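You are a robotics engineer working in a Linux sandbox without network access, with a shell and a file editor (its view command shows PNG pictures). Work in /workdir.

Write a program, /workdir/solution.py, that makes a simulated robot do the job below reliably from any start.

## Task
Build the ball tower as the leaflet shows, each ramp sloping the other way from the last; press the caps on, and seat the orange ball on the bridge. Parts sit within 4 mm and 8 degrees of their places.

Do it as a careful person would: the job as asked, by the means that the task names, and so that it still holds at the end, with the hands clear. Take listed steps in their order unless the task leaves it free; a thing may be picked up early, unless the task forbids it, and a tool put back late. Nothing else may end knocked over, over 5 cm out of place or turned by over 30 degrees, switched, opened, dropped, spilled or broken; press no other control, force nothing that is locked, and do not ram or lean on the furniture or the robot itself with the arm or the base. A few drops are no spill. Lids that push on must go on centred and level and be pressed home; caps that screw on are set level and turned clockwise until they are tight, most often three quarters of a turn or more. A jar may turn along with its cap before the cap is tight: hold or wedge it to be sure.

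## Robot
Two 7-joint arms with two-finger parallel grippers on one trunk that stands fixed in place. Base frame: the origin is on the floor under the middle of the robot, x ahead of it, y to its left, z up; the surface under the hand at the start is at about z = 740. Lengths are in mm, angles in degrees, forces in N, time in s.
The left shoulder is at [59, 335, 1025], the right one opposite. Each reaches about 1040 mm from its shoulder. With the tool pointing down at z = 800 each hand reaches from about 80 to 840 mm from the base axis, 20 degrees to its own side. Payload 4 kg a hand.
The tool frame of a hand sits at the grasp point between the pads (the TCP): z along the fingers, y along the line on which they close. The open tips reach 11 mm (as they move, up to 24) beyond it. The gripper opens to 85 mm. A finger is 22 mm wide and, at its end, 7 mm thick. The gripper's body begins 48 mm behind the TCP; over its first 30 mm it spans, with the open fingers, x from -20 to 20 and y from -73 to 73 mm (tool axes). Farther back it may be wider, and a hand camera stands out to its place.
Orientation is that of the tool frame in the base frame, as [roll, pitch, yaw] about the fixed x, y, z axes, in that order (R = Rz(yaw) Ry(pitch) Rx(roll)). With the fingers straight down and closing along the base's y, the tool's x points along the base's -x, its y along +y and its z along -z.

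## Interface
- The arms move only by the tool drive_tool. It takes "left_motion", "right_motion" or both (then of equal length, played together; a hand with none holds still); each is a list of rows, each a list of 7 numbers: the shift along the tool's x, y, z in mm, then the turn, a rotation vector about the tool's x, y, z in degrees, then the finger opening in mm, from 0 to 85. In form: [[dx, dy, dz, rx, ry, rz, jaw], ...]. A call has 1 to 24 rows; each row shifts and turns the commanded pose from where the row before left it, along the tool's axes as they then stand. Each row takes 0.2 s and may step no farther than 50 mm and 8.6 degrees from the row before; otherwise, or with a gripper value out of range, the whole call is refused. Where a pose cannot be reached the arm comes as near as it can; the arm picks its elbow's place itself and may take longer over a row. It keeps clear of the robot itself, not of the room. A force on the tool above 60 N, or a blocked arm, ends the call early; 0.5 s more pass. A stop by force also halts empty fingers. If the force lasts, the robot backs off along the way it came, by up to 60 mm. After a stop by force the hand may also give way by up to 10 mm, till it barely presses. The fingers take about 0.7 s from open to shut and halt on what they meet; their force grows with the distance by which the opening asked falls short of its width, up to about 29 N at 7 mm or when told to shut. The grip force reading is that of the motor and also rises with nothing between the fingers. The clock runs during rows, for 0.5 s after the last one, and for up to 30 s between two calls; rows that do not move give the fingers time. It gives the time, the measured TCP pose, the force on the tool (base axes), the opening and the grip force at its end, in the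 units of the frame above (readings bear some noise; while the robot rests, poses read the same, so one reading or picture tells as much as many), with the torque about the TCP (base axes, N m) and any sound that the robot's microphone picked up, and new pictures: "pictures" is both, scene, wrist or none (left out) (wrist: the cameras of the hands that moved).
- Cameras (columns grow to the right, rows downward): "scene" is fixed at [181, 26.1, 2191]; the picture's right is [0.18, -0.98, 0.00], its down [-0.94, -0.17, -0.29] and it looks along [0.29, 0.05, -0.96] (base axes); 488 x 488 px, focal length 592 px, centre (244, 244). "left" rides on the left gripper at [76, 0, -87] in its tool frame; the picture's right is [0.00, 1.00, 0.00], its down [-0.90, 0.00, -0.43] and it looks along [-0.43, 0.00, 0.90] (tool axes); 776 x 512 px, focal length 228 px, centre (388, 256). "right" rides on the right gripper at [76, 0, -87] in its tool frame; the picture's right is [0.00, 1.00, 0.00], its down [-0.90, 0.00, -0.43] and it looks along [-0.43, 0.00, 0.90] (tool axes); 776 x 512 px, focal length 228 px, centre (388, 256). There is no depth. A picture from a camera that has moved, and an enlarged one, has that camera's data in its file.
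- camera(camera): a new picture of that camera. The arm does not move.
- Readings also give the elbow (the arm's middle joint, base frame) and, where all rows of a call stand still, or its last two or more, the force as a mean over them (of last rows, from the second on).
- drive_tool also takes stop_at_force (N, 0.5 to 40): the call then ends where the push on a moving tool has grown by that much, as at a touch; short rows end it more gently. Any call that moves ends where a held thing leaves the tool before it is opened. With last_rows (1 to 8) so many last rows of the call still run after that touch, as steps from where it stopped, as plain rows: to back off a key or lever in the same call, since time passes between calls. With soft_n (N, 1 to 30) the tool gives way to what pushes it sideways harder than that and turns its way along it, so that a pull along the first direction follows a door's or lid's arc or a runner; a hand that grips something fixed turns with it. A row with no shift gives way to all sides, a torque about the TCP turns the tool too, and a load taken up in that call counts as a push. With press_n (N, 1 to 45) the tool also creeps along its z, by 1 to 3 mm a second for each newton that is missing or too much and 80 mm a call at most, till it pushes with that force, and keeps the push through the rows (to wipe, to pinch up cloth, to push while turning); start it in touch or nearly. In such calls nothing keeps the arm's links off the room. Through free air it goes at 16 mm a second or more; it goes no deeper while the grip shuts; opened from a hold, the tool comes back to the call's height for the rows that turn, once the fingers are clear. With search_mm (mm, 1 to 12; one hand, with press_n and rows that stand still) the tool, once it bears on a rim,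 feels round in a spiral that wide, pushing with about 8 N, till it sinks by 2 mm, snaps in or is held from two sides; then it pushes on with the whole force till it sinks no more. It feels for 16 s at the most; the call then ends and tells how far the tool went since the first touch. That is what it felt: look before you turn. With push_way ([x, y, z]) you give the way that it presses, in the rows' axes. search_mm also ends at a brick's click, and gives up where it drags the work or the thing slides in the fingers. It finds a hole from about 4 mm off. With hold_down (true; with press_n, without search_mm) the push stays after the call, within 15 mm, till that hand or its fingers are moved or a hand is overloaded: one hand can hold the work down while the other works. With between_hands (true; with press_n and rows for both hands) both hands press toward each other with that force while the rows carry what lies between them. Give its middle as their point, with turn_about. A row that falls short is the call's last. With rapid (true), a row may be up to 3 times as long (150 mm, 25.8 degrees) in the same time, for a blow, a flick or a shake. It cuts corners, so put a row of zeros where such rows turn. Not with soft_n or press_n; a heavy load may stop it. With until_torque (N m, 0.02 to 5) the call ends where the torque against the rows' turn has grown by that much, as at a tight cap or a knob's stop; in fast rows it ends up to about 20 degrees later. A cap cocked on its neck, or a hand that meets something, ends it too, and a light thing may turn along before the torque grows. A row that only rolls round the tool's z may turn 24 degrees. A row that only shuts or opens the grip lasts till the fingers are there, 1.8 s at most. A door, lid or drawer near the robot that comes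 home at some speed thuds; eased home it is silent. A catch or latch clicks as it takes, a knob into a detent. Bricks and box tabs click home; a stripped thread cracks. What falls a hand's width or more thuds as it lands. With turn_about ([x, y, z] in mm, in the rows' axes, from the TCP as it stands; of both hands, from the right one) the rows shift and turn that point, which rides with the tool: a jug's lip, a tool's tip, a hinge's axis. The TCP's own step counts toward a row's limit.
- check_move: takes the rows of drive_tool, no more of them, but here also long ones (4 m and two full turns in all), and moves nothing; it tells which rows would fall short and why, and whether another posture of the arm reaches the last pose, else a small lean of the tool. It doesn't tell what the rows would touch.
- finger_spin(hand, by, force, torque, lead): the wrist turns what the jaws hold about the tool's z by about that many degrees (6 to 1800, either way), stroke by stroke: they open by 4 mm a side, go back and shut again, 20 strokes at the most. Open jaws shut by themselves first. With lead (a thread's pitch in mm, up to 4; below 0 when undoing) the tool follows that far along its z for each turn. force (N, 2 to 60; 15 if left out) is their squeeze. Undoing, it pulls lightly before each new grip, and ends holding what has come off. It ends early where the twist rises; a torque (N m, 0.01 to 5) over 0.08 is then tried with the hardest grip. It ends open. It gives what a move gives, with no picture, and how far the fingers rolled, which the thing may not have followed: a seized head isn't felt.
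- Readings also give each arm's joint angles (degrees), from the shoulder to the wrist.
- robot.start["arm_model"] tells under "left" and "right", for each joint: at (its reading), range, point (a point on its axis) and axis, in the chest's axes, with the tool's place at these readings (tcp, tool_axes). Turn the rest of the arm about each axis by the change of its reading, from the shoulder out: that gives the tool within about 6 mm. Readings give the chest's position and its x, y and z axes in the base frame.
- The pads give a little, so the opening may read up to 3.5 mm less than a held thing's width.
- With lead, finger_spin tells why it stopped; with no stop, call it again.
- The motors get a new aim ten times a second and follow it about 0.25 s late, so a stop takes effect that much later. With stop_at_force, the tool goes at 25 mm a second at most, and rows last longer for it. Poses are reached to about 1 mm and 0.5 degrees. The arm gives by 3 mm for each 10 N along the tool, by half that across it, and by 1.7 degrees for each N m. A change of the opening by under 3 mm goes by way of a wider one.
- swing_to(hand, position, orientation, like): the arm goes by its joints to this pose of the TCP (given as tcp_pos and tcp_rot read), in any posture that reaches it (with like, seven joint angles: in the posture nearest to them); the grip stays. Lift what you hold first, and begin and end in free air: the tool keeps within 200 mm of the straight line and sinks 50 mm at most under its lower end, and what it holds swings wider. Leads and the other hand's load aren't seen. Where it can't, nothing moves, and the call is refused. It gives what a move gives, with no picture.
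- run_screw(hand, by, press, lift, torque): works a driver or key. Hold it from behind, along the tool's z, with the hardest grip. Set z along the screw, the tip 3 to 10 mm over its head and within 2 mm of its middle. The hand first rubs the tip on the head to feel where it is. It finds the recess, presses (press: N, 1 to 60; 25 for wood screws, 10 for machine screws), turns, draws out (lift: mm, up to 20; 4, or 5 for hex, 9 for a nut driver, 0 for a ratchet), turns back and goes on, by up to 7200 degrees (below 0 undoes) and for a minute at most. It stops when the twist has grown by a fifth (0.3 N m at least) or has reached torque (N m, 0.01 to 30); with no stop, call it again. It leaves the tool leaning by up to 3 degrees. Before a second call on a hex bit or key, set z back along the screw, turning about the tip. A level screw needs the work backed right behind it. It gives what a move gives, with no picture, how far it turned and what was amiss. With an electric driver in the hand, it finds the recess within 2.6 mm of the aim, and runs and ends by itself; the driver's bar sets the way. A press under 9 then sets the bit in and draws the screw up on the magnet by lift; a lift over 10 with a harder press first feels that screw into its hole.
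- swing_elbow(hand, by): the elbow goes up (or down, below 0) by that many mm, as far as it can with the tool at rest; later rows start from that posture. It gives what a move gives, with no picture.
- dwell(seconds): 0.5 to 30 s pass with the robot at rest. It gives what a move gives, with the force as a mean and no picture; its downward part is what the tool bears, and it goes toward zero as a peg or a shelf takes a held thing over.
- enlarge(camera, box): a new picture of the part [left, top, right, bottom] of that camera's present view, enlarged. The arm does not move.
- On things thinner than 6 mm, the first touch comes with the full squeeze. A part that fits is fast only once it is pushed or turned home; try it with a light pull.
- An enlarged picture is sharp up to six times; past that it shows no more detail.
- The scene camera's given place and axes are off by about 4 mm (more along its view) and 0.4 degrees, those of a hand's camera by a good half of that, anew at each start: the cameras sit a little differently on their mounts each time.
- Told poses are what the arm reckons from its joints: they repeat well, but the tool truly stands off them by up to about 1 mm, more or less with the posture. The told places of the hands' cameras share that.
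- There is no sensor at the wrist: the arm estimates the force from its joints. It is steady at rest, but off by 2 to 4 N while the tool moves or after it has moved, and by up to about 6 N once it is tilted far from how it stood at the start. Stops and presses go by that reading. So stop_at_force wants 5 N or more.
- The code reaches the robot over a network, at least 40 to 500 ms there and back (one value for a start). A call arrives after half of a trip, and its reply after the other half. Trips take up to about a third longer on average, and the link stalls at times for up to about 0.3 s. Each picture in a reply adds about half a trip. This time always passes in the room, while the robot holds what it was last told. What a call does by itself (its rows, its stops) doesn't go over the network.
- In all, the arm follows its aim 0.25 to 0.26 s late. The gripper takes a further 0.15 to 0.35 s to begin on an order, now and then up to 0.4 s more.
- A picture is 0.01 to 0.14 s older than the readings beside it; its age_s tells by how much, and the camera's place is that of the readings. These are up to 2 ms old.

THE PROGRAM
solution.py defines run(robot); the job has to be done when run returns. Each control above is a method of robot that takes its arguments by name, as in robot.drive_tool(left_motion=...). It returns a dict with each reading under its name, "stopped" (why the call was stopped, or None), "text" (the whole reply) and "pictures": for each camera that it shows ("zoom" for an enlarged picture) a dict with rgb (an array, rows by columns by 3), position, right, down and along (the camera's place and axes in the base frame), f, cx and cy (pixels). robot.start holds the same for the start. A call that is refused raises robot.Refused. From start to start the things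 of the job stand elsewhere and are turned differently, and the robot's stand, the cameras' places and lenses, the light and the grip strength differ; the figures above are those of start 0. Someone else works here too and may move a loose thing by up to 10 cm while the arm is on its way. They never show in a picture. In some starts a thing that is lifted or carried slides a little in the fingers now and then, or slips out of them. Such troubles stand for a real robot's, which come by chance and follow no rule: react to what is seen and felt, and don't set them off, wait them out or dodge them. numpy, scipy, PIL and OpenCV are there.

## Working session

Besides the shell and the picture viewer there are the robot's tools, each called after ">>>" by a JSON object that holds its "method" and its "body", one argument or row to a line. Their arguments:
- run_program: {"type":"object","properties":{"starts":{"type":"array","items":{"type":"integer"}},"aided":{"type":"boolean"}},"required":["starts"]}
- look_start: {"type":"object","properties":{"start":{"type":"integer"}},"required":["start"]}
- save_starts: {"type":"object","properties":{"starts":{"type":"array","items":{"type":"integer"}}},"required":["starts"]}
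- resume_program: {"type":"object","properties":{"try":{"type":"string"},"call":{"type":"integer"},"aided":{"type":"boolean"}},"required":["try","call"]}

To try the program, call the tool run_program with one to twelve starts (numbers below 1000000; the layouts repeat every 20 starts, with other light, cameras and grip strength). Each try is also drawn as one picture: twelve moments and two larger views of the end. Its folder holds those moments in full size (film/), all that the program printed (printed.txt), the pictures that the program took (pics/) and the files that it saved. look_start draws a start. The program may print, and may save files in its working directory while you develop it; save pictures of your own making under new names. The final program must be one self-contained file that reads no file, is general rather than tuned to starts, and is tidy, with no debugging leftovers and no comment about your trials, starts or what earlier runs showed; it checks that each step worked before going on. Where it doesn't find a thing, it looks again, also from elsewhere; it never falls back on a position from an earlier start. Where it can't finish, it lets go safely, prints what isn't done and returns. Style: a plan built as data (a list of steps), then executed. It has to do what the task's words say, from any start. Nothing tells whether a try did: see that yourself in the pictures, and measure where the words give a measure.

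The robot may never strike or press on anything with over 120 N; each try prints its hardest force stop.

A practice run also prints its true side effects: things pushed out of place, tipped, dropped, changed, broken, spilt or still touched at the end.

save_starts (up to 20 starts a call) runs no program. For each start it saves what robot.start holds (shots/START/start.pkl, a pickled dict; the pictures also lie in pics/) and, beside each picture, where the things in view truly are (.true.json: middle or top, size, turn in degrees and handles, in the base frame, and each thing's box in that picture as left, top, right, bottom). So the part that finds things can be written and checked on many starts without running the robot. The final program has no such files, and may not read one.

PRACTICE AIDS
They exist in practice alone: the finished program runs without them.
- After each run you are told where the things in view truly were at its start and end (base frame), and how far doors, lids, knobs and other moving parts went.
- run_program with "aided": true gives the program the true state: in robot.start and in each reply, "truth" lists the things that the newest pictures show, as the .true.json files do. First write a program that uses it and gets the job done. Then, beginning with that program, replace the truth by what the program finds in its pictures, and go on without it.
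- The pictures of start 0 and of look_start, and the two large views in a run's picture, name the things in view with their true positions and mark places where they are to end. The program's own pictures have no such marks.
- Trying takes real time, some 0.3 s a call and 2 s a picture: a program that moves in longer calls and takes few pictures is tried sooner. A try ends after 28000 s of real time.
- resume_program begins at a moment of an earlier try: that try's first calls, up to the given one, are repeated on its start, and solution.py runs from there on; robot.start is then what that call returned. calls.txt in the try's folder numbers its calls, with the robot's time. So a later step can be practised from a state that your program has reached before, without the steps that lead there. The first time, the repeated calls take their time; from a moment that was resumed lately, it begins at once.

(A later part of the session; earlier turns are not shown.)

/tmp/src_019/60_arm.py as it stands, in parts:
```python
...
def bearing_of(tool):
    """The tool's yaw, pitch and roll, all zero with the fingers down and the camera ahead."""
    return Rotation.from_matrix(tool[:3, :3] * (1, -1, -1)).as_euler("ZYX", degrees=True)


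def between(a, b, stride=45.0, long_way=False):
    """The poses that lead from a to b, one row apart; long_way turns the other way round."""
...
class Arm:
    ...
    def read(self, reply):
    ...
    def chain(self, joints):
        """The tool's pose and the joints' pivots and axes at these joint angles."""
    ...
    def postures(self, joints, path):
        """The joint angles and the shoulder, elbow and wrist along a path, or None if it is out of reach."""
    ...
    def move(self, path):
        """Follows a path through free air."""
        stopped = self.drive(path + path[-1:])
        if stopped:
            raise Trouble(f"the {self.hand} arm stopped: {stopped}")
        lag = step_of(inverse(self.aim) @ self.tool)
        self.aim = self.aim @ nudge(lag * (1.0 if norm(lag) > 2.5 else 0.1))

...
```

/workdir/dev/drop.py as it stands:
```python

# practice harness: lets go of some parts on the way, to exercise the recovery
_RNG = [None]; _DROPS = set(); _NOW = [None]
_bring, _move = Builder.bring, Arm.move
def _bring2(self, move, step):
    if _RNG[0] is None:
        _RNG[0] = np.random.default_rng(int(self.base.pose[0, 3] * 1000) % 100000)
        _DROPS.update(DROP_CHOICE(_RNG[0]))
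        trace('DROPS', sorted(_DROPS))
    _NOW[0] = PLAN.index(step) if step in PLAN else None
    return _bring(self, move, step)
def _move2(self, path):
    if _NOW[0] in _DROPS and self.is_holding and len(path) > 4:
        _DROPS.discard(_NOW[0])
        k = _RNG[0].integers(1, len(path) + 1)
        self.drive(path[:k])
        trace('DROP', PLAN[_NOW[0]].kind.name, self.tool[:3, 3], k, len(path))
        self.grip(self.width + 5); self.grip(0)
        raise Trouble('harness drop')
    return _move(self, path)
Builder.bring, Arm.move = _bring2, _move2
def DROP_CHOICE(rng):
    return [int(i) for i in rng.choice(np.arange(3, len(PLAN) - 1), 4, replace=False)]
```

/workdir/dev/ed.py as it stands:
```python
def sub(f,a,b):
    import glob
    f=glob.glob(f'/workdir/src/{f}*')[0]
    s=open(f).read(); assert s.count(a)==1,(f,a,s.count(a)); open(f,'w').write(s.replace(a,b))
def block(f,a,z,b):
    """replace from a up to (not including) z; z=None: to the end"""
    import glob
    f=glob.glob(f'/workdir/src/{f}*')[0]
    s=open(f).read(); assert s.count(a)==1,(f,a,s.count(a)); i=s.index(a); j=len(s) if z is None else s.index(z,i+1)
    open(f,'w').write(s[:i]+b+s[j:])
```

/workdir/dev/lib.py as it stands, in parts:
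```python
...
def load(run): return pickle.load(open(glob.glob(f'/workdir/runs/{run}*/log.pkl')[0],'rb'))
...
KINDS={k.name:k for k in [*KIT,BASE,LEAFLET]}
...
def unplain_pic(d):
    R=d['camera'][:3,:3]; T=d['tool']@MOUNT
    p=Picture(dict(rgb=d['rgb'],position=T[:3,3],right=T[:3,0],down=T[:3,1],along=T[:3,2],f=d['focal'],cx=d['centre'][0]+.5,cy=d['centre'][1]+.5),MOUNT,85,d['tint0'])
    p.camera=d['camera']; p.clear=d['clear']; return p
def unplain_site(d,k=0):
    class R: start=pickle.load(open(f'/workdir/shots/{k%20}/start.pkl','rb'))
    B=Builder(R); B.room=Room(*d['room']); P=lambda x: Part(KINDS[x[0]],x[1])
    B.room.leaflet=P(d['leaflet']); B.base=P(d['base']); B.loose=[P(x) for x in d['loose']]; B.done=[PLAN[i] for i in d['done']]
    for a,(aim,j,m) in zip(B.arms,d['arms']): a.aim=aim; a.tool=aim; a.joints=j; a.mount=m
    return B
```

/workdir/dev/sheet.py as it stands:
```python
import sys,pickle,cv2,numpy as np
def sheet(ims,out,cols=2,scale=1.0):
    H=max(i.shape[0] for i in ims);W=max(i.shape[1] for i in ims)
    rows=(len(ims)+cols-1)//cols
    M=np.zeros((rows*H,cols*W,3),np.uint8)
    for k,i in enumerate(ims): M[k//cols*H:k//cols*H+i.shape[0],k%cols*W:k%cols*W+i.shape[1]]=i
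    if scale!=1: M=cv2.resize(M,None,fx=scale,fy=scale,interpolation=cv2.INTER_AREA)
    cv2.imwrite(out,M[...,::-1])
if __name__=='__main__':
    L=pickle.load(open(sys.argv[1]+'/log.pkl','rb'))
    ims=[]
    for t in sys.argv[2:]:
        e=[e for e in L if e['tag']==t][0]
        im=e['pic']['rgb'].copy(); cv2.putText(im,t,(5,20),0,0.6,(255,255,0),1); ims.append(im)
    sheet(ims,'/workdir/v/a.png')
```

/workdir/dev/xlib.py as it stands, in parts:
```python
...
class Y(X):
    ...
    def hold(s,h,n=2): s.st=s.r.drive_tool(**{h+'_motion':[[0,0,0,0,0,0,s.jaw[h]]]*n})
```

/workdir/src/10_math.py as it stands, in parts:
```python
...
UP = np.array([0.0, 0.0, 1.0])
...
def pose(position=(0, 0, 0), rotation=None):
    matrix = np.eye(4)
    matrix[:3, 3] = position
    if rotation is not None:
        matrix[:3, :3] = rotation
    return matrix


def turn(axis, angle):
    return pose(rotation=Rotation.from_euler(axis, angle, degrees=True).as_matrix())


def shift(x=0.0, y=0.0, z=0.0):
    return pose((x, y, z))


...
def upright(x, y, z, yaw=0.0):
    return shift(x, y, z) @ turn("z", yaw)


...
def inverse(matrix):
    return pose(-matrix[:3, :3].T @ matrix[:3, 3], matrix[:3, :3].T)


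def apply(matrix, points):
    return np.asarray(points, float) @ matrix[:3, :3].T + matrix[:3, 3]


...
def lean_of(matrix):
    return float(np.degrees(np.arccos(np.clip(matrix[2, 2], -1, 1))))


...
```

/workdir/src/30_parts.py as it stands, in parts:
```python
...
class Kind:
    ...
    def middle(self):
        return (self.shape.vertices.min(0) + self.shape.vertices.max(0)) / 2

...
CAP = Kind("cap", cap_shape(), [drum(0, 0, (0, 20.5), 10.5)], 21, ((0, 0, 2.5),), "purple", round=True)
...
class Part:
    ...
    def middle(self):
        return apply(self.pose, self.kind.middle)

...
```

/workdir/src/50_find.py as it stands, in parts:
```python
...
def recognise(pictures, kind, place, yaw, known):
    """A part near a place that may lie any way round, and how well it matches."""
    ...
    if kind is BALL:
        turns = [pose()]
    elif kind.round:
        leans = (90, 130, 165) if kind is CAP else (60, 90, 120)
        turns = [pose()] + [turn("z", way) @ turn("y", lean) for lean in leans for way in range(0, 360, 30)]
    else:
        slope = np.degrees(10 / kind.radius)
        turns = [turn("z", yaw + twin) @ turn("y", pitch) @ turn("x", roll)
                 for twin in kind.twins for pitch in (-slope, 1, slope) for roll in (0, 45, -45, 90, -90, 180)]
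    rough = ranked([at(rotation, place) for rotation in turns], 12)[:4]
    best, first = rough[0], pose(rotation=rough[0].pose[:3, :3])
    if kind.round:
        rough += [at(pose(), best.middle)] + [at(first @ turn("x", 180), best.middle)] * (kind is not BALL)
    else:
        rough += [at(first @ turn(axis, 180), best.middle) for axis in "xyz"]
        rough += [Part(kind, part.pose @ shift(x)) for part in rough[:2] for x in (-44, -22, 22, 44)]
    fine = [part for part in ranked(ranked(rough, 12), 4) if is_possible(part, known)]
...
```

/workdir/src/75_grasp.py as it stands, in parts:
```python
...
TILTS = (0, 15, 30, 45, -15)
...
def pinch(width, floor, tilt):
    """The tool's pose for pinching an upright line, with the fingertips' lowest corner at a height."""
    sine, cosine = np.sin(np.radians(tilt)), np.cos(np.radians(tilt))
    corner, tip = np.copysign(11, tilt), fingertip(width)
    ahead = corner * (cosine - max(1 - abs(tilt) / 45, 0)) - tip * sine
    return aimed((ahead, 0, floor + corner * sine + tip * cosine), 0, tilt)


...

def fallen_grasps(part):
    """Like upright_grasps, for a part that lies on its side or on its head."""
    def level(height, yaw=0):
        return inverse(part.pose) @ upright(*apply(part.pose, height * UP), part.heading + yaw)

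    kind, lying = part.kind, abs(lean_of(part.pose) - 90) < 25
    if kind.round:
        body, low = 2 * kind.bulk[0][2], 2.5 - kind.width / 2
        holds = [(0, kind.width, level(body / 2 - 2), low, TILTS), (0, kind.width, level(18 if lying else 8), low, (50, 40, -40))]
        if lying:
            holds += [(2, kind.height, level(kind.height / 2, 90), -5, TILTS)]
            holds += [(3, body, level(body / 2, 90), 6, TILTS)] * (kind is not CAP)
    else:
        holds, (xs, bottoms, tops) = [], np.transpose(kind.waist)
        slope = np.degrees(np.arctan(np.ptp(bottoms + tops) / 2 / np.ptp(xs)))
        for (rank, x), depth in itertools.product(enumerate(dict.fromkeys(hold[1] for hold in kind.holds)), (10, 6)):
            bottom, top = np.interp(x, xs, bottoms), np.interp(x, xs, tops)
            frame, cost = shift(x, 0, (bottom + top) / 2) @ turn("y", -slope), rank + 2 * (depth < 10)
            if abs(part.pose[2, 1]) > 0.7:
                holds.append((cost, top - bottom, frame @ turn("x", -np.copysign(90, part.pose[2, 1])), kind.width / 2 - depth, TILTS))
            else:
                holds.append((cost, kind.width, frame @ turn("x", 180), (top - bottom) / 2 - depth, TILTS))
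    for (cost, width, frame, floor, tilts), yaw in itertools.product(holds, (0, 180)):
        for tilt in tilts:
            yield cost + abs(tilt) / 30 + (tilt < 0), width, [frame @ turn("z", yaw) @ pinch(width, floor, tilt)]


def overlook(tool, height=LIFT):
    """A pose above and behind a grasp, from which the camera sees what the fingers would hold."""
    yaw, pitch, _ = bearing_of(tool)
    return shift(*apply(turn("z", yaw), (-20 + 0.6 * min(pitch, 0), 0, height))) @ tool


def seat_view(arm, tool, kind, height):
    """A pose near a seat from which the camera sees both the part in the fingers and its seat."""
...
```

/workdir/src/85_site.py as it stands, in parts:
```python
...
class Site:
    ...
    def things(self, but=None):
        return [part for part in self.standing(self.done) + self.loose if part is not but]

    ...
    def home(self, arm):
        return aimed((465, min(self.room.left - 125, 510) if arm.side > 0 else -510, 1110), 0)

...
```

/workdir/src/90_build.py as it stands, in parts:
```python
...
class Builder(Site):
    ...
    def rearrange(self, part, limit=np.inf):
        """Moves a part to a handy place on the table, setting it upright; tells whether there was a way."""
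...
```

View /workdir/v/a.png

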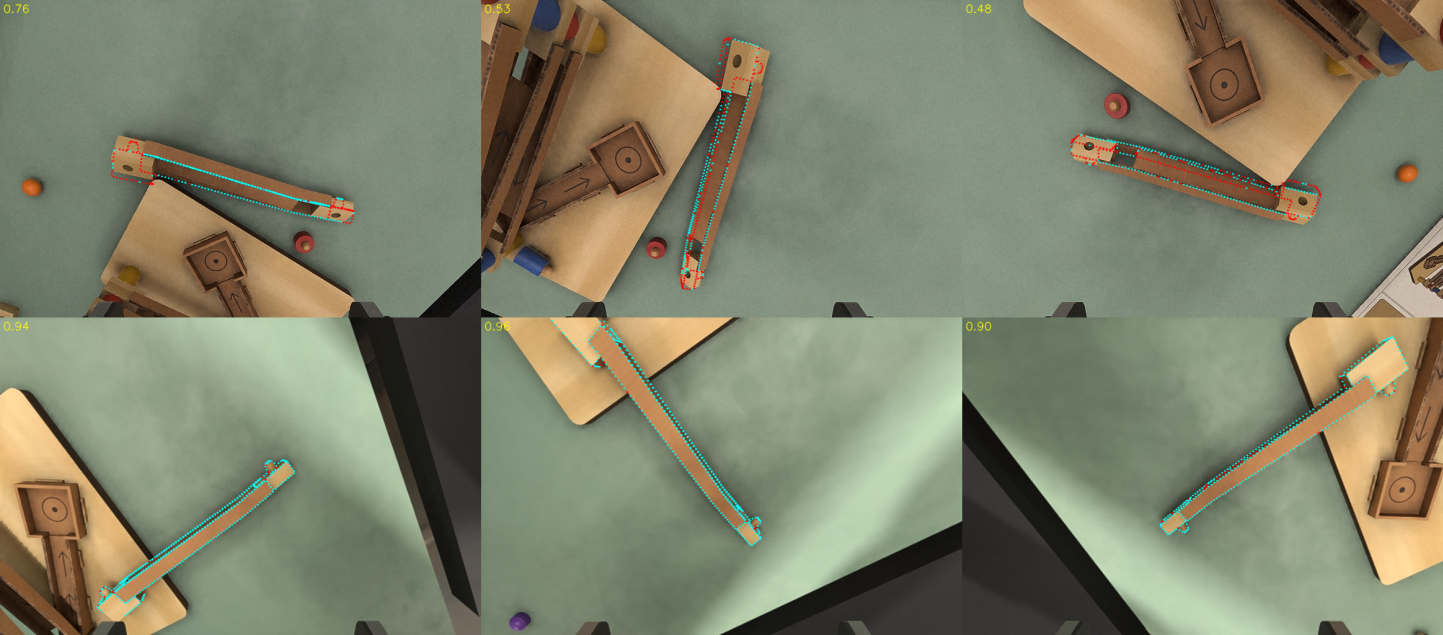

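```bash
cd /workdir && python3 - <<'E'
import sys; sys.path.insert(0,'dev')
from ed import *
sub('50','for roll in (0, 45, -45, 90, -90, 180)]','for roll in range(0, 360, 45)]')
block('75','def fallen_grasps(part):','def overlook','''def fallen_grasps(part):
    """Like upright_grasps, for a part that lies on its side or on its head."""
    def level(height, yaw=0):
        return inverse(part.pose) @ upright(*apply(part.pose, height * UP), part.heading + yaw)

    def round_holds():
        body, low, lying = 2 * kind.bulk[0][2], 2.5 - kind.width / 2, abs(lean_of(part.pose) - 90) < 25
        yield 0, kind.width, level(body / 2 - 2), low, TILTS
        yield 0, kind.width, level(18 if lying else 8), low, (50, 40, -40)
        if lying:
            yield 2, kind.height, level(kind.height / 2, 90), -5, TILTS
        if lying and kind is not CAP:
            yield 3, body, level(body / 2, 90), 6, TILTS

    def wooden_holds():
        xs, bottoms, tops = np.transpose(kind.waist)
        slope, sine = np.degrees(np.arctan(np.ptp(bottoms + tops) / 2 / np.ptp(xs))), part.pose[2, 1]
        for (rank, x), depth in itertools.product(enumerate(dict.fromkeys(hold[1] for hold in kind.holds)), (10, 6)):
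            bottom, top = np.interp(x, xs, bottoms), np.interp(x, xs, tops)
            frame, cost = shift(x, 0, (bottom + top) / 2) @ turn("y", -slope), rank + 2 * (depth < 10)
            if abs(sine) > 0.5:
                yield cost, top - bottom, frame @ turn("x", -np.copysign(90, sine)), kind.width / 2 - depth, TILTS
            elif part.pose[2, 2] < 0:
                yield cost, kind.width, frame @ turn("x", 180), (top - bottom) / 2 - depth, TILTS
        if abs(sine) < 0.9:
            yield 8, kind.width + 3, level(np.mean(tops + bottoms) / 2), -5, TILTS

    kind = part.kind
    for cost, width, frame, floor, tilts in round_holds() if kind.round else wooden_holds():
        for yaw, tilt in itertools.product((0, 180), tilts):
            yield cost + abs(tilt) / 30 + (tilt < 0), width, [frame @ turn("z", yaw) @ pinch(width, floor, tilt)]


''')
E
cat > dev/t24.py <<'E'
exec(open('/workdir/dev/lib.py').read())
def fake(move):
    print('   MOVE',move.arm.hand,'%.1f'%move.cost,'w%.0f'%move.width,bearing_of(move.part.pose@move.grasp).round(),bearing_of(move.goal@move.grasp).round(),move.goal[:3,3].round(),round(lean_of(move.goal)),'%.0fs'%(time.time()-t),flush=True)
if __name__=='__main__':
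  A=[int(a) for a in sys.argv[2:]]
  for s,c in zip(A[::2],A[1::2]):
    P,S,name,place,yaw=pickle.load(open(f'/workdir/runs/{sys.argv[1]}_start{s}/d{c:03d}.pkl','rb')); P=[unplain_pic(p) for p in P]; B=unplain_site(S,s)
    for a in B.arms: a.aim=a.tool=B.home(a); a.joints=a.postures(a.joints,between(a.chain(a.joints)[0],B.home(a),20))[-1][0] if a.postures(a.joints,between(a.chain(a.joints)[0],B.home(a),20)) else a.joints
    part,sc=recognise(P,KINDS[name],place,yaw,B.things()); print(s,c,name,part.middle.round(),round(part.heading),round(lean_of(part.pose)),'%.2f'%sc,len(B.done))
    B.loose.append(part); B.shift_to=fake; t=time.time()
    B.rearrange(part) or print('   NONE','%.0fs'%(time.time()-t))
E
timeout 560 python3 dev/t24.py 020 162 160 162 219 162 611 163 407 166 301 166 622 168 271 169 326 169 556 170 133
```

```text
162 160 ramp [508. -65. 754.] 16 90 0.94 5
   MOVE right 21.3 w15 [11. 15. -0.] [-15.   4. -57.] [ 695. -371.  748.] 33 9s
162 219 blue pillar [327.  72. 771.] -98 92 0.81 6
   MOVE left 11.1 w23 [ 82. -50.   0.] [-30.  42.   0.] [310. -66. 740.] 0 3s
162 611 ramp [512. -65. 751.] 17 135 0.92 14
   MOVE right 11.3 w15 [14.  0. 46.] [ -4.  -1. -12.] [ 415. -152.  754.] 78 3s
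163 407 blue pillar [ 532. -119.  775.] -32 89 0.81 12
   MOVE left 13.7 w30 [ 58. -15.  -0.] [-135.  -15.    1.] [429. -40. 751.] 90 17s
166 301 ramp [430. 176. 767.] 6 89 0.93 14
   MOVE left 17.9 w15 [ 1.  8. -0.] [-15.   4. -58.] [415. -96. 748.] 32 9s
166 622 blue pillar [639.  67. 771.] -98 89 0.79 15
   NONE 0s
168 271 ramp [495. -60. 755.] -179 89 0.94 5
   MOVE right 18.5 w15 [  6. -15.  -1.] [-75.  -4. -58.] [ 320. -245.  748.] 32 4s
169 326 blue pillar [343.  28. 771.] -211 89 0.88 12
   MOVE left 11.0 w30 [ 59. -30.  -0.] [ 45. -30.  -1.] [ 429. -137.  751.] 90 9s
169 556 ramp [478.  19. 795.] 178 8 0.94 13
   NONE 0s
170 133 yellow pillar [ 574. -121.  783.] 0 0 1.00 4
   MOVE right 1.4 w23 [15. -0. -0.] [15.  0. -0.] [415. -70. 740.] 0 7s
```

```bash
cd /workdir && python3 - <<'E'
s=open('dev/drop.py').read()
s=s[:s.index('def DROP_CHOICE')]+'''def DROP_CHOICE(rng):
    return [int(i) for i in rng.choice(np.arange(1, 17), 2, replace=False)] + [int(rng.choice([17, 18, 18, 19])), 20]
'''
s=s.replace("k = _RNG[0].integers(1, len(path) + 1)","k = _RNG[0].integers(1, len(path) - 1)")
open('dev/drop.py','w').write(s)
E
cat src/*.py dev/trace.py dev/drop.py > solution.py; python3 -m pyflakes solution.py 2>&1 | head; sed -n '/def shift_to/,/def righting/p' src/90_build.py
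```

```text
python3.13: No module named pyflakes
    def shift_to(self, move):
        placed = self.bring(move, Step(0, move.part.kind, None, slack=9))
        if placed.fallen and not placed.kind.round:
            self.look_again(VIEW_LINES[0])
        else:
            rotation = turn("z", placed.heading) @ turn("y", 90 * placed.fallen)
            placed = resting(placed.kind, rotation, placed.middle)
            self.loose.append(Part(placed.kind, shift(*(self.check(move.arm, placed, 8).middle - placed.middle)[:2]) @ placed.pose))

    def righting(self, part, spots, things, limit=np.inf):
```

>>> {"method": "run_program", "body": {
  "starts": [171,172,173,174,177,178],
  "aided": true
}}

```text
start 171: the program ran to its end; ended at 2225 s after 776 calls; force stops 0; side effects: none; picture: runs/021_start171/film.png
truly, at the start (base frame, mm): tower base middle [595.0, 187.0, 755.0], turned -91.0 degrees; run-out middle [451.0, 226.0, 754.0], turned -90.0 degrees; catch pad middle [735.0, 73.0, 749.0], turned 178.0 degrees; yellow pillar middle [696.0, -155.0, 764.0], turned 70.0 degrees; yellow pillar middle [677.0, -22.0, 764.0], turned 38.0 degrees; tower ramp middle [399.0, 450.0, 759.0], turned 21.0 degrees; blue pillar middle [748.0, -280.0, 760.0], turned 78.0 degrees; red pillar middle [677.0, -232.0, 753.0], turned -145.0 degrees; tower ramp middle [532.0, -192.0, 759.0], turned -86.0 degrees; blue pillar middle [891.0, -261.0, 760.0], turned 7.0 degrees; red pillar middle [401.0, -112.0, 753.0], turned -114.0 degrees; tower ramp middle [588.0, 482.0, 759.0], turned -83.0 degrees; blue pillar middle [764.0, 161.0, 760.0], turned 71.0 degrees; red pillar middle [382.0, 46.0, 753.0], turned 41.0 degrees; tower ramp middle [620.0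, -180.0, 759.0], turned 87.0 degrees; blue pillar middle [744.0, -151.0, 760.0], turned 173.0 degrees
truly, at the end (base frame, mm): tower base middle [595.0, 187.0, 755.0], turned -91.0 degrees; run-out middle [616.0, 225.0, 774.0], turned 57.0 degrees; catch pad middle [566.0, 150.0, 769.0], turned -123.0 degrees; yellow pillar middle [638.0, 71.0, 784.0], turned 63.0 degrees; yellow pillar middle [643.0, 301.0, 784.0], turned 111.0 degrees; tower ramp middle [641.0, 186.0, 861.0], turned 89.0 degrees; blue pillar middle [644.0, 302.0, 919.0], turned 136.0 degrees; red pillar middle [637.0, 72.0, 926.0], turned -148.0 degrees; tower ramp middle [641.0, 187.0, 904.0], turned -91.0 degrees; blue pillar middle [637.0, 71.0, 963.0], turned 29.0 degrees; red pillar middle [638.0, 72.0, 839.0], turned -126.0 degrees; tower ramp middle [641.0, 186.0, 817.0], turned -91.0 degrees; blue pillar middle [644.0, 301.0, 832.0], turned 100.0 degrees; red pillar middle [644.0, 302.0, 882.0], turned 40.0 degrees; tower ramp middle [640.0, 186.0, 948.0], turned 88.0 degrees; blue pillar middle [638.0, 72.0, 875.0], turned 172.0 degrees
Setback: harness drop.
Setback: harness drop.
Setback: harness drop.
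Setback: no catch pad is to be seen.
Setback: no catch pad is to be seen.
Setback: no catch pad is to be seen.
Setback: no catch pad is to be seen.
Setback: no catch pad is to be seen.
Not done: catch pad (step 2), bridge (step 12), cap (step 13), cap (step 13), ball (step 14).

start 172: the program ran to its end; ended at 818 s after 262 calls; force stops 0; side effects: none; picture: runs/021_start172/film.png
truly, at the start (base frame, mm): tower base middle [449.0, 114.0, 755.0], turned 109.0 degrees; run-out middle [707.0, 157.0, 754.0], turned 76.0 degrees; catch pad middle [637.0, 1.0, 749.0], turned -71.0 degrees; yellow pillar middle [775.0, -268.0, 764.0], turned -47.0 degrees; yellow pillar middle [885.0, -110.0, 764.0], turned 38.0 degrees; tower ramp middle [439.0, 462.0, 759.0], turned -53.0 degrees; blue pillar middle [835.0, -136.0, 760.0], turned -70.0 degrees; red pillar middle [437.0, -99.0, 753.0], turned -88.0 degrees; tower ramp middle [409.0, -258.0, 759.0], turned 133.0 degrees; blue pillar middle [679.0, -284.0, 760.0], turned 97.0 degrees; red pillar middle [659.0, -79.0, 753.0], turned -127.0 degrees; tower ramp middle [593.0, 441.0, 759.0], turned -90.0 degrees; blue pillar middle [757.0, -123.0, 760.0], turned 7.0 degrees; red pillar middle [675.0, -332.0, 753.0], turned -11.0 degrees; tower ramp middle [579.0, -245.0, 759.0], turned 93.0 degrees; blue pillar middle [728.0, -361.0, 760.0], turned -115.0 degrees
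truly, at the end (base frame, mm): tower base middle [449.0, 114.0, 755.0], turned 109.0 degrees; run-out middle [707.0, 157.0, 754.0], turned 76.0 degrees; catch pad middle [437.0, 160.0, 773.0], turned 70.0 degrees; yellow pillar middle [775.0, -268.0, 764.0], turned -47.0 degrees; yellow pillar middle [885.0, -110.0, 764.0], turned 38.0 degrees; tower ramp middle [439.0, 462.0, 759.0], turned -53.0 degrees; blue pillar middle [835.0, -136.0, 760.0], turned -70.0 degrees; red pillar middle [437.0, -99.0, 753.0], turned -88.0 degrees; tower ramp middle [409.0, -258.0, 759.0], turned 133.0 degrees; blue pillar middle [679.0, -284.0, 760.0], turned 97.0 degrees; red pillar middle [659.0, -79.0, 753.0], turned -127.0 degrees; tower ramp middle [593.0, 441.0, 759.0], turned -90.0 degrees; blue pillar middle [757.0, -123.0, 760.0], turned 7.0 degrees; red pillar middle [675.0, -332.0, 753.0], turned -11.0 degrees; tower ramp middle [579.0, -245.0, 759.0], turned 93.0 degrees; blue pillar middle [728.0, -361.0, 760.0], turned -115.0 degrees
Setback: the left arm stopped: stopped in row 21 (left hand): the held thing left the tool; the commanded pose is now the measured one.
Setback: no catch pad is to be seen.
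Setback: no catch pad is to be seen.
Setback: no catch pad is to be seen.
Setback: no catch pad is to be seen.
Setback: no catch pad is to be seen.
Not done: catch pad (step 2), run-out (step 2), yellow pillar (step 3), yellow pillar (step 3), ramp (step 4), blue pillar (step 5), red pillar (step 5), ramp (step 6), blue pillar (step 7), red pillar (step 7), ramp (step 8), blue pillar (step 9), red pillar (step 9), ramp (step 10), blue pillar (step 11), red pillar (step 11), bridge (step 12), cap (step 13), cap (step 13), ball (step 14).

start 173: the program ran to its end; ended at 1549 s after 547 calls; force stops 0; side effects: none; picture: runs/021_start173/film.png
truly, at the start (base frame, mm): tower base middle [386.0, -74.0, 755.0], turned -150.0 degrees; run-out middle [698.0, 0.0, 754.0], turned -118.0 degrees; catch pad middle [692.0, -145.0, 749.0], turned 35.0 degrees; yellow pillar middle [634.0, -294.0, 764.0], turned 163.0 degrees; yellow pillar middle [697.0, -345.0, 764.0], turned 115.0 degrees; tower ramp middle [503.0, 268.0, 759.0], turned 88.0 degrees; blue pillar middle [571.0, -276.0, 760.0], turned 115.0 degrees; red pillar middle [846.0, -358.0, 753.0], turned -176.0 degrees; tower ramp middle [447.0, -465.0, 759.0], turned 107.0 degrees; blue pillar middle [644.0, -342.0, 760.0], turned -55.0 degrees; red pillar middle [751.0, -306.0, 753.0], turned -122.0 degrees; tower ramp middle [572.0, 252.0, 759.0], turned -81.0 degrees; blue pillar middle [624.0, -218.0, 760.0], turned 1.0 degrees; red pillar middle [895.0, -430.0, 753.0], turned -47.0 degrees; tower ramp middle [582.0, -437.0, 759.0], turned 89.0 degrees; blue pillar middle [653.0, -534.0, 760.0], turned -10.0 degrees
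truly, at the end (base frame, mm): tower base middle [386.0, -74.0, 755.0], turned -150.0 degrees; run-out middle [430.0, -73.0, 774.0], turned -2.0 degrees; catch pad middle [339.0, -69.0, 769.0], turned 178.0 degrees; yellow pillar middle [508.0, -55.0, 784.0], turned 162.0 degrees; yellow pillar middle [309.0, -170.0, 784.0], turned 114.0 degrees; tower ramp middle [503.0, 268.0, 759.0], turned 88.0 degrees; blue pillar middle [571.0, -276.0, 760.0], turned 115.0 degrees; red pillar middle [846.0, -358.0, 753.0], turned -176.0 degrees; tower ramp middle [447.0, -465.0, 759.0], turned 107.0 degrees; blue pillar middle [644.0, -342.0, 760.0], turned -55.0 degrees; red pillar middle [751.0, -306.0, 753.0], turned -122.0 degrees; tower ramp middle [411.0, -114.0, 866.0], turned 30.0 degrees; blue pillar middle [509.0, -55.0, 832.0], turned 1.0 degrees; red pillar middle [895.0, -430.0, 753.0], turned -47.0 degrees; tower ramp middle [409.0, -113.0, 817.0], turned -150.0 degrees; blue pillar middle [653.0, -534.0, 760.0], turned -10.0 degrees
Setback: harness drop.
Setback: harness drop.
Setback: the ramp does not sit where it should.
Setback: no run-out is to be seen.
Setback: no run-out is to be seen.
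Setback: no run-out is to be seen.
Setback: no run-out is to be seen.
Not done: run-out (step 2), yellow pillar (step 3), yellow pillar (step 3), ramp (step 4), blue pillar (step 5), red pillar (step 5), ramp (step 6), blue pillar (step 7), red pillar (step 7), ramp (step 8), blue pillar (step 9), red pillar (step 9), ramp (step 10), blue pillar (step 11), red pillar (step 11), bridge (step 12), cap (step 13), cap (step 13), ball (step 14).

start 174: the program ran to its end; ended at 1414 s after 588 calls; force stops 0; side effects: none; picture: runs/021_start174/film.png
truly, at the start (base frame, mm): tower base middle [490.0, -95.0, 755.0], turned -170.0 degrees; run-out middle [697.0, -34.0, 754.0], turned 90.0 degrees; catch pad middle [716.0, -195.0, 749.0], turned -80.0 degrees; yellow pillar middle [517.0, -268.0, 764.0], turned 147.0 degrees; yellow pillar middle [704.0, -462.0, 764.0], turned -40.0 degrees; tower ramp middle [371.0, 185.0, 759.0], turned -84.0 degrees; blue pillar middle [733.0, -319.0, 760.0], turned -86.0 degrees; red pillar middle [671.0, -396.0, 753.0], turned 104.0 degrees; tower ramp middle [381.0, -408.0, 759.0], turned -78.0 degrees; blue pillar middle [769.0, -503.0, 760.0], turned 122.0 degrees; red pillar middle [672.0, -324.0, 753.0], turned 45.0 degrees; tower ramp middle [498.0, 259.0, 759.0], turned -105.0 degrees; blue pillar middle [593.0, -229.0, 760.0], turned -20.0 degrees; red pillar middle [610.0, -275.0, 753.0], turned 110.0 degrees; tower ramp middle [579.0, -447.0, 759.0], turned 88.0 degrees; blue pillar middle [521.0, -356.0, 760.0], turned 35.0 degrees
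truly, at the end (base frame, mm): tower base middle [490.0, -95.0, 755.0], turned -170.0 degrees; run-out middle [531.0, -109.0, 774.0], turned -22.0 degrees; catch pad middle [448.0, -75.0, 769.0], turned 158.0 degrees; yellow pillar middle [611.0, -120.0, 784.0], turned 142.0 degrees; yellow pillar middle [385.0, -159.0, 784.0], turned -30.0 degrees; tower ramp middle [498.0, -139.0, 817.0], turned -170.0 degrees; blue pillar middle [611.0, -120.0, 919.0], turned -62.0 degrees; red pillar middle [384.0, -159.0, 926.0], turned 103.0 degrees; tower ramp middle [497.0, -140.0, 948.0], turned 10.0 degrees; blue pillar middle [384.0, -159.0, 963.0], turned 133.0 degrees; red pillar middle [611.0, -120.0, 882.0], turned 130.0 degrees; tower ramp middle [498.0, -140.0, 904.0], turned -170.0 degrees; blue pillar middle [611.0, -120.0, 832.0], turned -25.0 degrees; red pillar middle [385.0, -159.0, 839.0], turned 105.0 degrees; tower ramp middle [498.0, -140.0, 861.0], turned 10.0 degrees; blue pillar middle [384.0, -159.0, 875.0], turned 140.0 degrees
Setback: the run-out is not where it was.
Setback: harness drop.
Setback: harness drop.
Setback: harness drop.
Setback: no bridge is within reach.
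Setback: no bridge is within reach.
Setback: no bridge is within reach.
Setback: no bridge is within reach.
Setback: no bridge is within reach.
Not done: bridge (step 12), cap (step 13), cap (step 13), ball (step 14).

start 177: the program ran to its end; ended at 1376 s after 601 calls; force stops 0; side effects: tower ball on the floor; picture: runs/021_start177/film.png
truly, at the start (base frame, mm): tower base middle [464.0, 96.0, 755.0], turned -144.0 degrees; run-out middle [711.0, 194.0, 754.0], turned 110.0 degrees; catch pad middle [707.0, -28.0, 749.0], turned 133.0 degrees; yellow pillar middle [378.0, -203.0, 764.0], turned -26.0 degrees; yellow pillar middle [871.0, -183.0, 764.0], turned 129.0 degrees; tower ramp middle [376.0, 364.0, 759.0], turned 154.0 degrees; blue pillar middle [870.0, -287.0, 760.0], turned 0.0 degrees; red pillar middle [695.0, 87.0, 753.0], turned -56.0 degrees; tower ramp middle [502.0, -200.0, 759.0], turned -90.0 degrees; blue pillar middle [723.0, -149.0, 760.0], turned 161.0 degrees; red pillar middle [686.0, -104.0, 753.0], turned 104.0 degrees; tower ramp middle [557.0, 512.0, 759.0], turned -94.0 degrees; blue pillar middle [647.0, -238.0, 760.0], turned 153.0 degrees; red pillar middle [618.0, -438.0, 753.0], turned -159.0 degrees; tower ramp middle [579.0, -201.0, 759.0], turned 90.0 degrees; blue pillar middle [679.0, -307.0, 760.0], turned -153.0 degrees
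truly, at the end (base frame, mm): tower base middle [464.0, 96.0, 755.0], turned -144.0 degrees; run-out middle [507.0, 102.0, 774.0], turned 4.0 degrees; catch pad middle [417.0, 96.0, 769.0], turned -176.0 degrees; yellow pillar middle [584.0, 127.0, 784.0], turned 10.0 degrees; yellow pillar middle [398.0, -8.0, 784.0], turned 119.0 degrees; tower ramp middle [491.0, 59.0, 948.0], turned 36.0 degrees; blue pillar middle [398.0, -9.0, 963.0], turned 6.0 degrees; red pillar middle [398.0, -8.0, 926.0], turned -65.0 degrees; tower ramp middle [491.0, 60.0, 817.0], turned -144.0 degrees; blue pillar middle [584.0, 127.0, 832.0], turned 167.0 degrees; red pillar middle [583.0, 127.0, 882.0], turned 111.0 degrees; tower ramp middle [490.0, 59.0, 904.0], turned -144.0 degrees; blue pillar middle [398.0, -8.0, 875.0], turned 160.0 degrees; red pillar middle [583.0, 127.0, 970.0], turned -64.0 degrees; tower ramp middle [491.0, 60.0, 861.0], turned 36.0 degrees; blue pillar middle [583.0, 127.0, 919.0], turned -147.0 degrees
Setback: harness drop.
Setback: the ramp is not where it was.
Setback: harness drop.
Setback: harness drop.
Setback: harness drop.
Setback: no ball is to be seen.
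Setback: no ball is to be seen.
Setback: no ball is to be seen.
Setback: no ball is to be seen.
Setback: no ball is to be seen.
Not done: ball (step 14).

start 178: the program ran to its end; ended at 1428 s after 644 calls; force stops 0; side effects: none; picture: runs/021_start178/film.png
truly, at the start (base frame, mm): tower base middle [566.0, 200.0, 755.0], turned -90.0 degrees; run-out middle [684.0, 259.0, 754.0], turned 94.0 degrees; catch pad middle [402.0, 256.0, 749.0], turned -77.0 degrees; yellow pillar middle [667.0, 9.0, 764.0], turned -90.0 degrees; yellow pillar middle [919.0, -76.0, 764.0], turned 78.0 degrees; tower ramp middle [404.0, 524.0, 759.0], turned 33.0 degrees; blue pillar middle [374.0, -54.0, 760.0], turned 27.0 degrees; red pillar middle [393.0, 123.0, 753.0], turned 58.0 degrees; tower ramp middle [474.0, -223.0, 759.0], turned 80.0 degrees; blue pillar middle [732.0, -12.0, 760.0], turned -90.0 degrees; red pillar middle [509.0, -13.0, 753.0], turned -167.0 degrees; tower ramp middle [562.0, 550.0, 759.0], turned -89.0 degrees; blue pillar middle [747.0, -126.0, 760.0], turned 81.0 degrees; red pillar middle [728.0, 155.0, 753.0], turned -47.0 degrees; tower ramp middle [565.0, -122.0, 759.0], turned 85.0 degrees; blue pillar middle [913.0, -202.0, 760.0], turned 61.0 degrees
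truly, at the end (base frame, mm): tower base middle [566.0, 200.0, 755.0], turned -90.0 degrees; run-out middle [587.0, 238.0, 774.0], turned 58.0 degrees; catch pad middle [538.0, 162.0, 769.0], turned -122.0 degrees; yellow pillar middle [611.0, 315.0, 784.0], turned -30.0 degrees; yellow pillar middle [610.0, 85.0, 784.0], turned 78.0 degrees; tower ramp middle [611.0, 200.0, 904.0], turned -90.0 degrees; blue pillar middle [612.0, 315.0, 832.0], turned 27.0 degrees; red pillar middle [611.0, 315.0, 882.0], turned 58.0 degrees; tower ramp middle [611.0, 201.0, 948.0], turned 90.0 degrees; blue pillar middle [611.0, 315.0, 919.0], turned -92.0 degrees; red pillar middle [610.0, 85.0, 839.0], turned 164.0 degrees; tower ramp middle [611.0, 200.0, 817.0], turned -90.0 degrees; red pillar middle [611.0, 316.0, 970.0], turned -2.0 degrees; tower ramp middle [611.0, 199.0, 861.0], turned 90.0 degrees; blue pillar middle [611.0, 86.0, 963.0], turned 61.0 degrees; red pillar middle [611.0, 85.0, 926.0], turned 76.0 degrees
Setback: harness drop.
Setback: harness drop.
Setback: harness drop.
Setback: the cap does not go onto its seat.
Setback: the cap does not go onto its seat.
Setback: the cap does not go onto its seat.
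Setback: the cap is not where it was.
Setback: the cap does not go onto its seat.
Not done: cap (step 13), cap (step 13), ball (step 14).
```

```bash
cd /workdir; for s in 171 172 173 174 177 178; do echo == $s; grep "DROP\|TROUBLE\|STEP 0" runs/021_start$s/trace.txt | cut -c6-130 | awk '!(seen[substr($0,6)]++>0)' | head -14; done; grep "hint\|recogn" runs/021_start172/trace.txt | awk '!(seen[substr($0,11,50)]++>0)' | head -12 | cut -c6-100
```

```text
== 171
c36 DROPS [1, 15, 17, 20] 
c36 STEP 0 bridge left [719.  489.9] cost 4.7 [-97.5   0.    0. ] [-90.   0.   0.] 34.0 45.0 
c52 STEP 0 blue pillar left [764.3 160. ] cost 3.1 [  0. -15.  -0.] [ 30. -15.  -0.] 39.0 39.0 
c66 STEP 0 cap left [732.9 278. ] cost 5.0 [-15.  -0.   0.] [-15.   0.  -0.] 30.0 37.0 
c80 STEP 0 ball left [768.8 211. ] cost 3.9 [ 15. -15.   0.] [ 15. -15.  -0.] 24.0 35.0 
c102 DROP catch pad [708.3  85.7 821.6] 1 9 
c108 TROUBLE harness drop 
c339 DROP blue pillar [682.4 -36.9 847.1] 9 19 
c403 DROP bridge [ 576.5  153.3 1033.2] 19 21 
c503 TROUBLE no catch pad is to be seen 
== 172
c35 DROPS [6, 15, 18, 20] 
c45 TROUBLE the left arm stopped: stopped in row 21 (left hand): the held thing left the tool; the commanded pose is now the 
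c84 TROUBLE no catch pad is to be seen 
c129 TROUBLE no catch pad is to be seen 
== 173
c34 DROPS [2, 8, 19, 20] 
c57 DROP run-out [591.2 -48.8 824.1] 6 16 
c63 TROUBLE harness drop 
c175 DROP ramp [556.7 217.5 838. ] 4 24 
c181 TROUBLE harness drop 
c243 TROUBLE the ramp does not sit where it should 
c352 TROUBLE no run-out is to be seen 
== 174
c35 DROPS [9, 10, 17, 20] 
c35 STEP 0 cap right [746.6 -38.5] cost 5.6 [ 30. -15.  -0.] [  0. -15.  -0.] 30.0 37.0 
c66 TROUBLE the run-out is not where it was 
c189 DROP blue pillar [ 519.3 -355.9  843.9] 2 13 
c195 TROUBLE harness drop 
c219 STEP 0 blue pillar right [ 512.7 -318.3] cost 4.7 [-78.9   0.    0. ] [-45.   -1.1  -0. ] 32.0 39.0 
c233 STEP 0 blue pillar right [397.5  29. ] cost 9.6 [135.  40.   0.] [180. -50.   0.] 28.0 39.0 
c271 DROP red pillar [ 659.4 -359.3  839.2] 3 14 
c402 DROP bridge [549.4  10.4 878.3] 11 20 
c439 STEP 0 cap right [449.2  39.5] cost 3.7 [45.  0.  0.] [45.  0. -0.] 26.0 37.0 
c454 STEP 0 cap left [577.9  59.3] cost 7.5 [-45.  -0.  -0.] [-45.   0.  -0.] 26.0 37.0 
c469 TROUBLE no bridge is within reach 
== 177
c43 DROPS [2, 8, 17, 20] 
c66 DROP run-out [609.1 168.6 822. ] 7 15 
c72 TROUBLE harness drop 
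c96 STEP 0 run-out left [607.3 165.9] cost 5.0 [60.9 16.1  2.3] [ 0.  0. -0.] 38.0 45.0 
c199 TROUBLE the ramp is not where it was 
c224 DROP ramp [ 537.9 -135.6  840.3] 2 17 
c230 TROUBLE harness drop 
c389 DROP bridge [ 511.   196.7 1031.1] 28 32 
c420 STEP 0 bridge left [516.3 198.4] cost 9.6 [-146.8  -21.3   -0.2] [180. -15.   0.] 34.0 45.0 
c491 DROP ball [ 453.8  123.8 1048.7] 19 22 
c514 TROUBLE no ball is to be seen 
== 178
c35 DROPS [5, 11, 18, 20] 
c35 STEP 0 cap left [741.3 280.4] cost 5.3 [-60.  -0.   0.] [-60.   0.  -0.] 26.0 37.0 
c118 DROP ramp [563.7 502.2 824.4] 1 9 
c124 TROUBLE harness drop 
c236 DROP ramp [515.2 311.5 947.8] 23 27 
c266 STEP 0 ramp left [508.4 321.7] cost 6.2 [78.8  1.   0.9] [-90.   0.   0.] 34.0 45.0 
c393 DROP cap [ 413.3  183.8 1048.2] 13 23 
c423 STEP 0 cap right [441.8 191.3] cost 3.4 [ 16.5 -28.4  -1.5] [30.  0. -0.] 30.0 37.0 
c469 TROUBLE the cap does not go onto its seat 
c590 TROUBLE the cap is not where it was 
c62   hint catch pad [459. 237. 775.] 195.0 0.62 
c62   hint catch pad [531.  24. 775.] 18.0 0.60 
c62   hint catch pad [447.  -6. 775.] 198.0 0.60 
c62   hint catch pad [ 210. -471.  755.] 75.0 0.41 
c62   hint catch pad [ 984. -471.  755.] 21.0 0.32 
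c62   hint catch pad [210. 693. 755.] 69.0 0.27 
c69   recognise catch pad [452.2 230.5 786.9] -160 151 0.17 [p2]
c77   recognise catch pad [536.4  19.4 773.7] 109 172 0.33 [p5]
c84   recognise catch pad [466.1 -58.3 776.7] -70 159 0.20 [p8]
c101   hint catch pad [456. 234. 775.] 18.0 0.61 
c101   hint catch pad [528.  24. 775.] 18.0 0.61 
c101   hint catch pad [444.  -6. 775.] 21.0 0.60 
```

```bash
cd /workdir && sed -n '/c403 DROP/,/c503 TROUBLE/p' runs/021_start171/trace.txt | grep "audit\|recogn\|stock" | awk '!(seen[substr($0,1,60)]++>0)' | cut -c6-110 | head -22; echo; sed -n '/c181 TROUBLE/,/c352 TROUBLE/p' runs/021_start173/trace.txt | grep -v "find\|view\|dump\|hint" | awk '!(seen[substr($0,1,60)]++>0)' | cut -c6-130 | head -50
```

```text
c426 audit base [ 0.1 -0.2  0. ] 0.72 
c434   recognise bridge [226.9 275.3 783.4] 90 175 0.35 [p72]
c441   recognise bridge [ 236.  -285.3  762.2] -90 163 0.33 [p75]
c448   recognise bridge [519.2 178.2 786.2] -92 83 0.32 [p78]
c448 stock 4 17 
c448 audit 11 red pillar 0.85 [-0.2 -0.5 -1.2  0.   0.   0. ] 
c448 audit 11 blue pillar 0.92 [ 0.5  0.1 -1.1  0.1 -0.   0. ] 
c448 audit 2 run-out 0.69 [-0.5  0.3 -0.5 -0.1  0.1 -0.2] 
c454 audit 2 run-out 0.72 [-0.3  0.5 -1.2 -0.1 -0.   0.1] 
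c454 audit 2 catch pad 0.42 [ 0.6  0.3 -0.5  0.   0.  -0.4] 
c461 audit 2 catch pad 0.40 [ 0.4 -0.2 -1.   0.1  0.   0.1] 
c468   recognise bridge [231.1 265.4 752.3] 90 87 0.00 [p81]
c475   recognise bridge [589.  219.8 765.8] 59 77 0.00 [p84]
c482   recognise bridge [ 231.2 -267.5  766.2] -90 175 0.36 [p87]
c489   recognise catch pad [591.4 128.5 961.7] 175 133 0.31 [p90]
c497   recognise catch pad [577.7  68.9 772.4] 2 174 0.22 [p93]
c503   recognise catch pad [623.7 189.1 834.5] -35 135 0.42 [p96]
c503 stock 4 16 

c181 TROUBLE harness drop 
c198 audit base [ 0.1 -0.6 -0. ] 0.85 
c206   recognise ramp [503.9 267.9 758.1] 89 1 0.00 [p30]
c213   recognise ramp [ 407.1 -125.3  784.2] -155 103 0.00 [p33]
c220   recognise ramp [501.3 203.  741.3] 88 173 0.00 [p36]
c220 stock 13 8 
c220 audit 5 red pillar 0.63 [-0.4  0.1 -0.9 -0.   0.   0. ] 
c227 audit 5 red pillar 0.99 [ 0.4  0.4 -0.7  0.   0.2  0. ] 
c227 audit 5 blue pillar 0.84 [-0.6 -0.1 -0.3 -0.  -0.   0. ] 
c227 audit 2 run-out 0.73 [-0.  -1.2  0.  -0.1  0.1  0.6] 
c227 audit 2 catch pad 0.81 [-1.3  0.9  1.7  0.3  0.2  0.6] 
c227 STEP 6 ramp left [556.4 220.5] cost 4.1 [-64.8   0.   -0. ] [29.8 -0.   0. ] 38.0 45.0 
c231 pick ramp [ 0.1  0.3 -0.1] match 0.72 [p45]
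c235 width 28.8 
c238 held [-0.1  1.2  2.2  0.  -0.1 -0.2] 0.65 
c238 seat [-0.3  0.4 -0.1] 0.87 [p46]
c239 down [ 0.1  0.7 -1.  -0.2  0.7  0.1] [-1.2  0.9  2. ] 28.8 
c243 placed [ 0.7 -2.   4.1 -0.4  2.2  0.7] off 9.8 0.95 [p47]
c243 TROUBLE the ramp does not sit where it should 
c260 audit base [-0.1 -0.5 -0. ] 0.83 
c266   recognise ramp [ 415.  -133.9  762.9] 30 169 0.00 [p48]
c272   recognise ramp [434.5 -65.4 770.9] -7 91 0.28 [p51]
c279   recognise ramp [ 180.2 -667.2  758.7] 180 88 0.14 [p54]
c279 stock 13 8 
c279 audit 5 red pillar 0.16 [ 2.1  2.5 -0.1 -0.   0.  -0. ] 
c286 audit 5 red pillar 0.24 [ 0.1  0.1  0.1 -0.   0.1 -0. ] 
c286 audit 5 blue pillar 0.36 [-4.3  0.9  0.   0.  -0.1  0. ] 
c290 audit 5 blue pillar 0.17 [ 1.   0.6  0.   0.1 -0.  -0. ] 
c290 audit 4 ramp 0.63 [-0.3  0.1 -0.8  0.3  0.2  0.2] 
c296 audit 4 ramp 0.56 [-0.1 -0.1  0.3 -0.3  0.1  0. ] 
c296 audit 3 yellow pillar 0.27 [-0.8 -0.  -0.6 -0.1  0.  -0. ] 
c303 audit 3 yellow pillar 0.24 [ 0.8 -0.1  0.4 -0.4  0.3 -0. ] 
c303 audit 3 yellow pillar 0.22 [-0.5  1.1 -0.1 -0.   0.   0. ] 
c307 audit 3 yellow pillar 0.25 [ 0.6 -4.3  0.4  0.2  0.   0. ] 
c307 audit 2 run-out 0.56 [ 0.2 -1.  -0.7  0.1  0.1  0.1] 
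c313 audit 2 run-out 0.53 [-0.6 -0.8 -0.1  0.   0.1 -0.2] 
c313 audit 2 catch pad 0.78 [-0.3  0.3  0.9  0.1  0.   0.5] 
c317   recognise ramp [ 392.9 -109.4  786.5] -154 107 0.74 [p57]
c323   recognise ramp [359.2  -7.3 793.6] -155 95 0.36 [p58]
c329   recognise ramp [ 183.  -677.1  758.3] 179 99 0.21 [p61]
c337   recognise run-out [ 306.5 -103.6  788.4] -92 101 0.23 [p63]
c345   recognise run-out [517.6   3.  786.8] -63 73 0.35 [p66]
c352   recognise run-out [ 282.6 -694.3  765.9] 179 79 0.32 [p69]
c352 stock 13 2 
c352 TROUBLE no run-out is to be seen 
```

```bash
cd /workdir && sed -n '/c393 DROP/,/c469 TROUBLE/p' runs/021_start178/trace.txt | grep -v "view\|dump\|audit" | awk '!(seen[substr($0,1,60)]++>0)' | cut -c6-130 | head -24; sed -n '/c402 DROP/,/c469 TROUBLE/p' runs/021_start174/trace.txt | grep "bridge" | cut -c6-130 | head -12
```

```text
c393 DROP cap [ 413.3  183.8 1048.2] 13 23 
c394   ! drive_tool  thud d 
c399 TROUBLE harness drop 
c416   find cap [437.3 190.2] 0 like 0.91 match 0.67 
c416   find cap [741.6 474.5] 0 like 0.87 match 0.90 
c416   find ball [775.5 591. ] 0 like 0.68 match 0.98 
c416   find loose ring [742.8 406.3] 0 like 0.83 match 1.00 
c416   hint cap [438. 191. 751.] 0.0 0.90 
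c416   hint cap [471. 194. 851.] 0.0 0.31 
c423   recognise cap [437.1 190.1 756.4] -164 28 0.93 [p74]
c423 stock 4 18 
c423 STEP 0 cap right [441.8 191.3] cost 3.4 [ 16.5 -28.4  -1.5] [30.  0. -0.] 30.0 37.0 
c426 pick cap [-1.  -0.1 -1.5] match 0.98 [p83]
c430 width 20.9 
c433 held [-0.1 -0.1  0.  -0.  -0.  -0. ] 0.86 
c434 down [ 0.2  0.4 -4.7 -0.   0.2 -0.1] [-0.6 -2.9  7.3] 20.9 
c438 placed [-1.   0.4  5.4  0.1 -0.2 -0. ] off 5.5 0.93 [p84]
c438 STEP 13 cap left [416.  103.1] cost 5.2 [-60.   0.   0.] [-90.2   0.    0. ] 26.0 26.0 
c441 pick cap [-0.1  2.4  0. ] match 0.78 [p85]
c445 width 20.9 
c448 held [-0.   0.3  2.1 -0.  -0.1 -0. ] 0.71 
c448 seat [-1.   0.4 -0.3] 0.98 [p86]
c449 down [ 0.9 -0.5 -8.3  0.6 -0.   0. ] [-0.5 -1.3 13. ] 20.3 
c452 held [ 0.   0.   1.   0.  -0.2 -0. ] 0.77 
c402 DROP bridge [549.4  10.4 878.3] 11 20 
c425   find bridge [551.9  13.3] -168 like 0.82 match 0.90 
c425   hint bridge [552.  12. 755.] 192.0 0.82 
c425   hint bridge [ 510. -168.  800.] 189.0 0.62 
c425   hint bridge [ 441. -180.  800.] 9.0 0.48 
c425   hint bridge [471.  -3. 755.] 9.0 0.47 
c425   hint bridge [666.  36. 755.] 9.0 0.46 
c425   hint bridge [525. -90. 875.] 198.0 0.45 
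c425   hint bridge [ 384. -375.  975.] 72.0 0.41 
c433   recognise bridge [552.2  13.4 756. ] -168 0 0.94 [p80]
c433   recognise bridge [552.2  13.4 756. ] -168 0 0.94 [p81]
c433   recognise bridge [552.2  13.4 756. ] -168 0 0.94 [p82]
```

```bash
cd /workdir && python3 - <<'E'
import sys,cv2
sys.path.insert(0,'dev')
from sheet import sheet
ims=[]
for s,k in ((178,74),(178,75),(178,76),(178,83),(178,84),(174,80)):
    im=cv2.imread(f'runs/021_start{s}/p{k:03d}.jpg')[...,::-1].copy()
    if s==178: im=cv2.resize(im[100:400,160:615],(776,512),interpolation=cv2.INTER_CUBIC)
    cv2.putText(im,f'{s} p{k}',(5,25),0,0.9,(255,255,0),2); ims.append(im)
sheet(ims,'v/a.png',cols=3,scale=.62)
E
```

```text
(no output)
```

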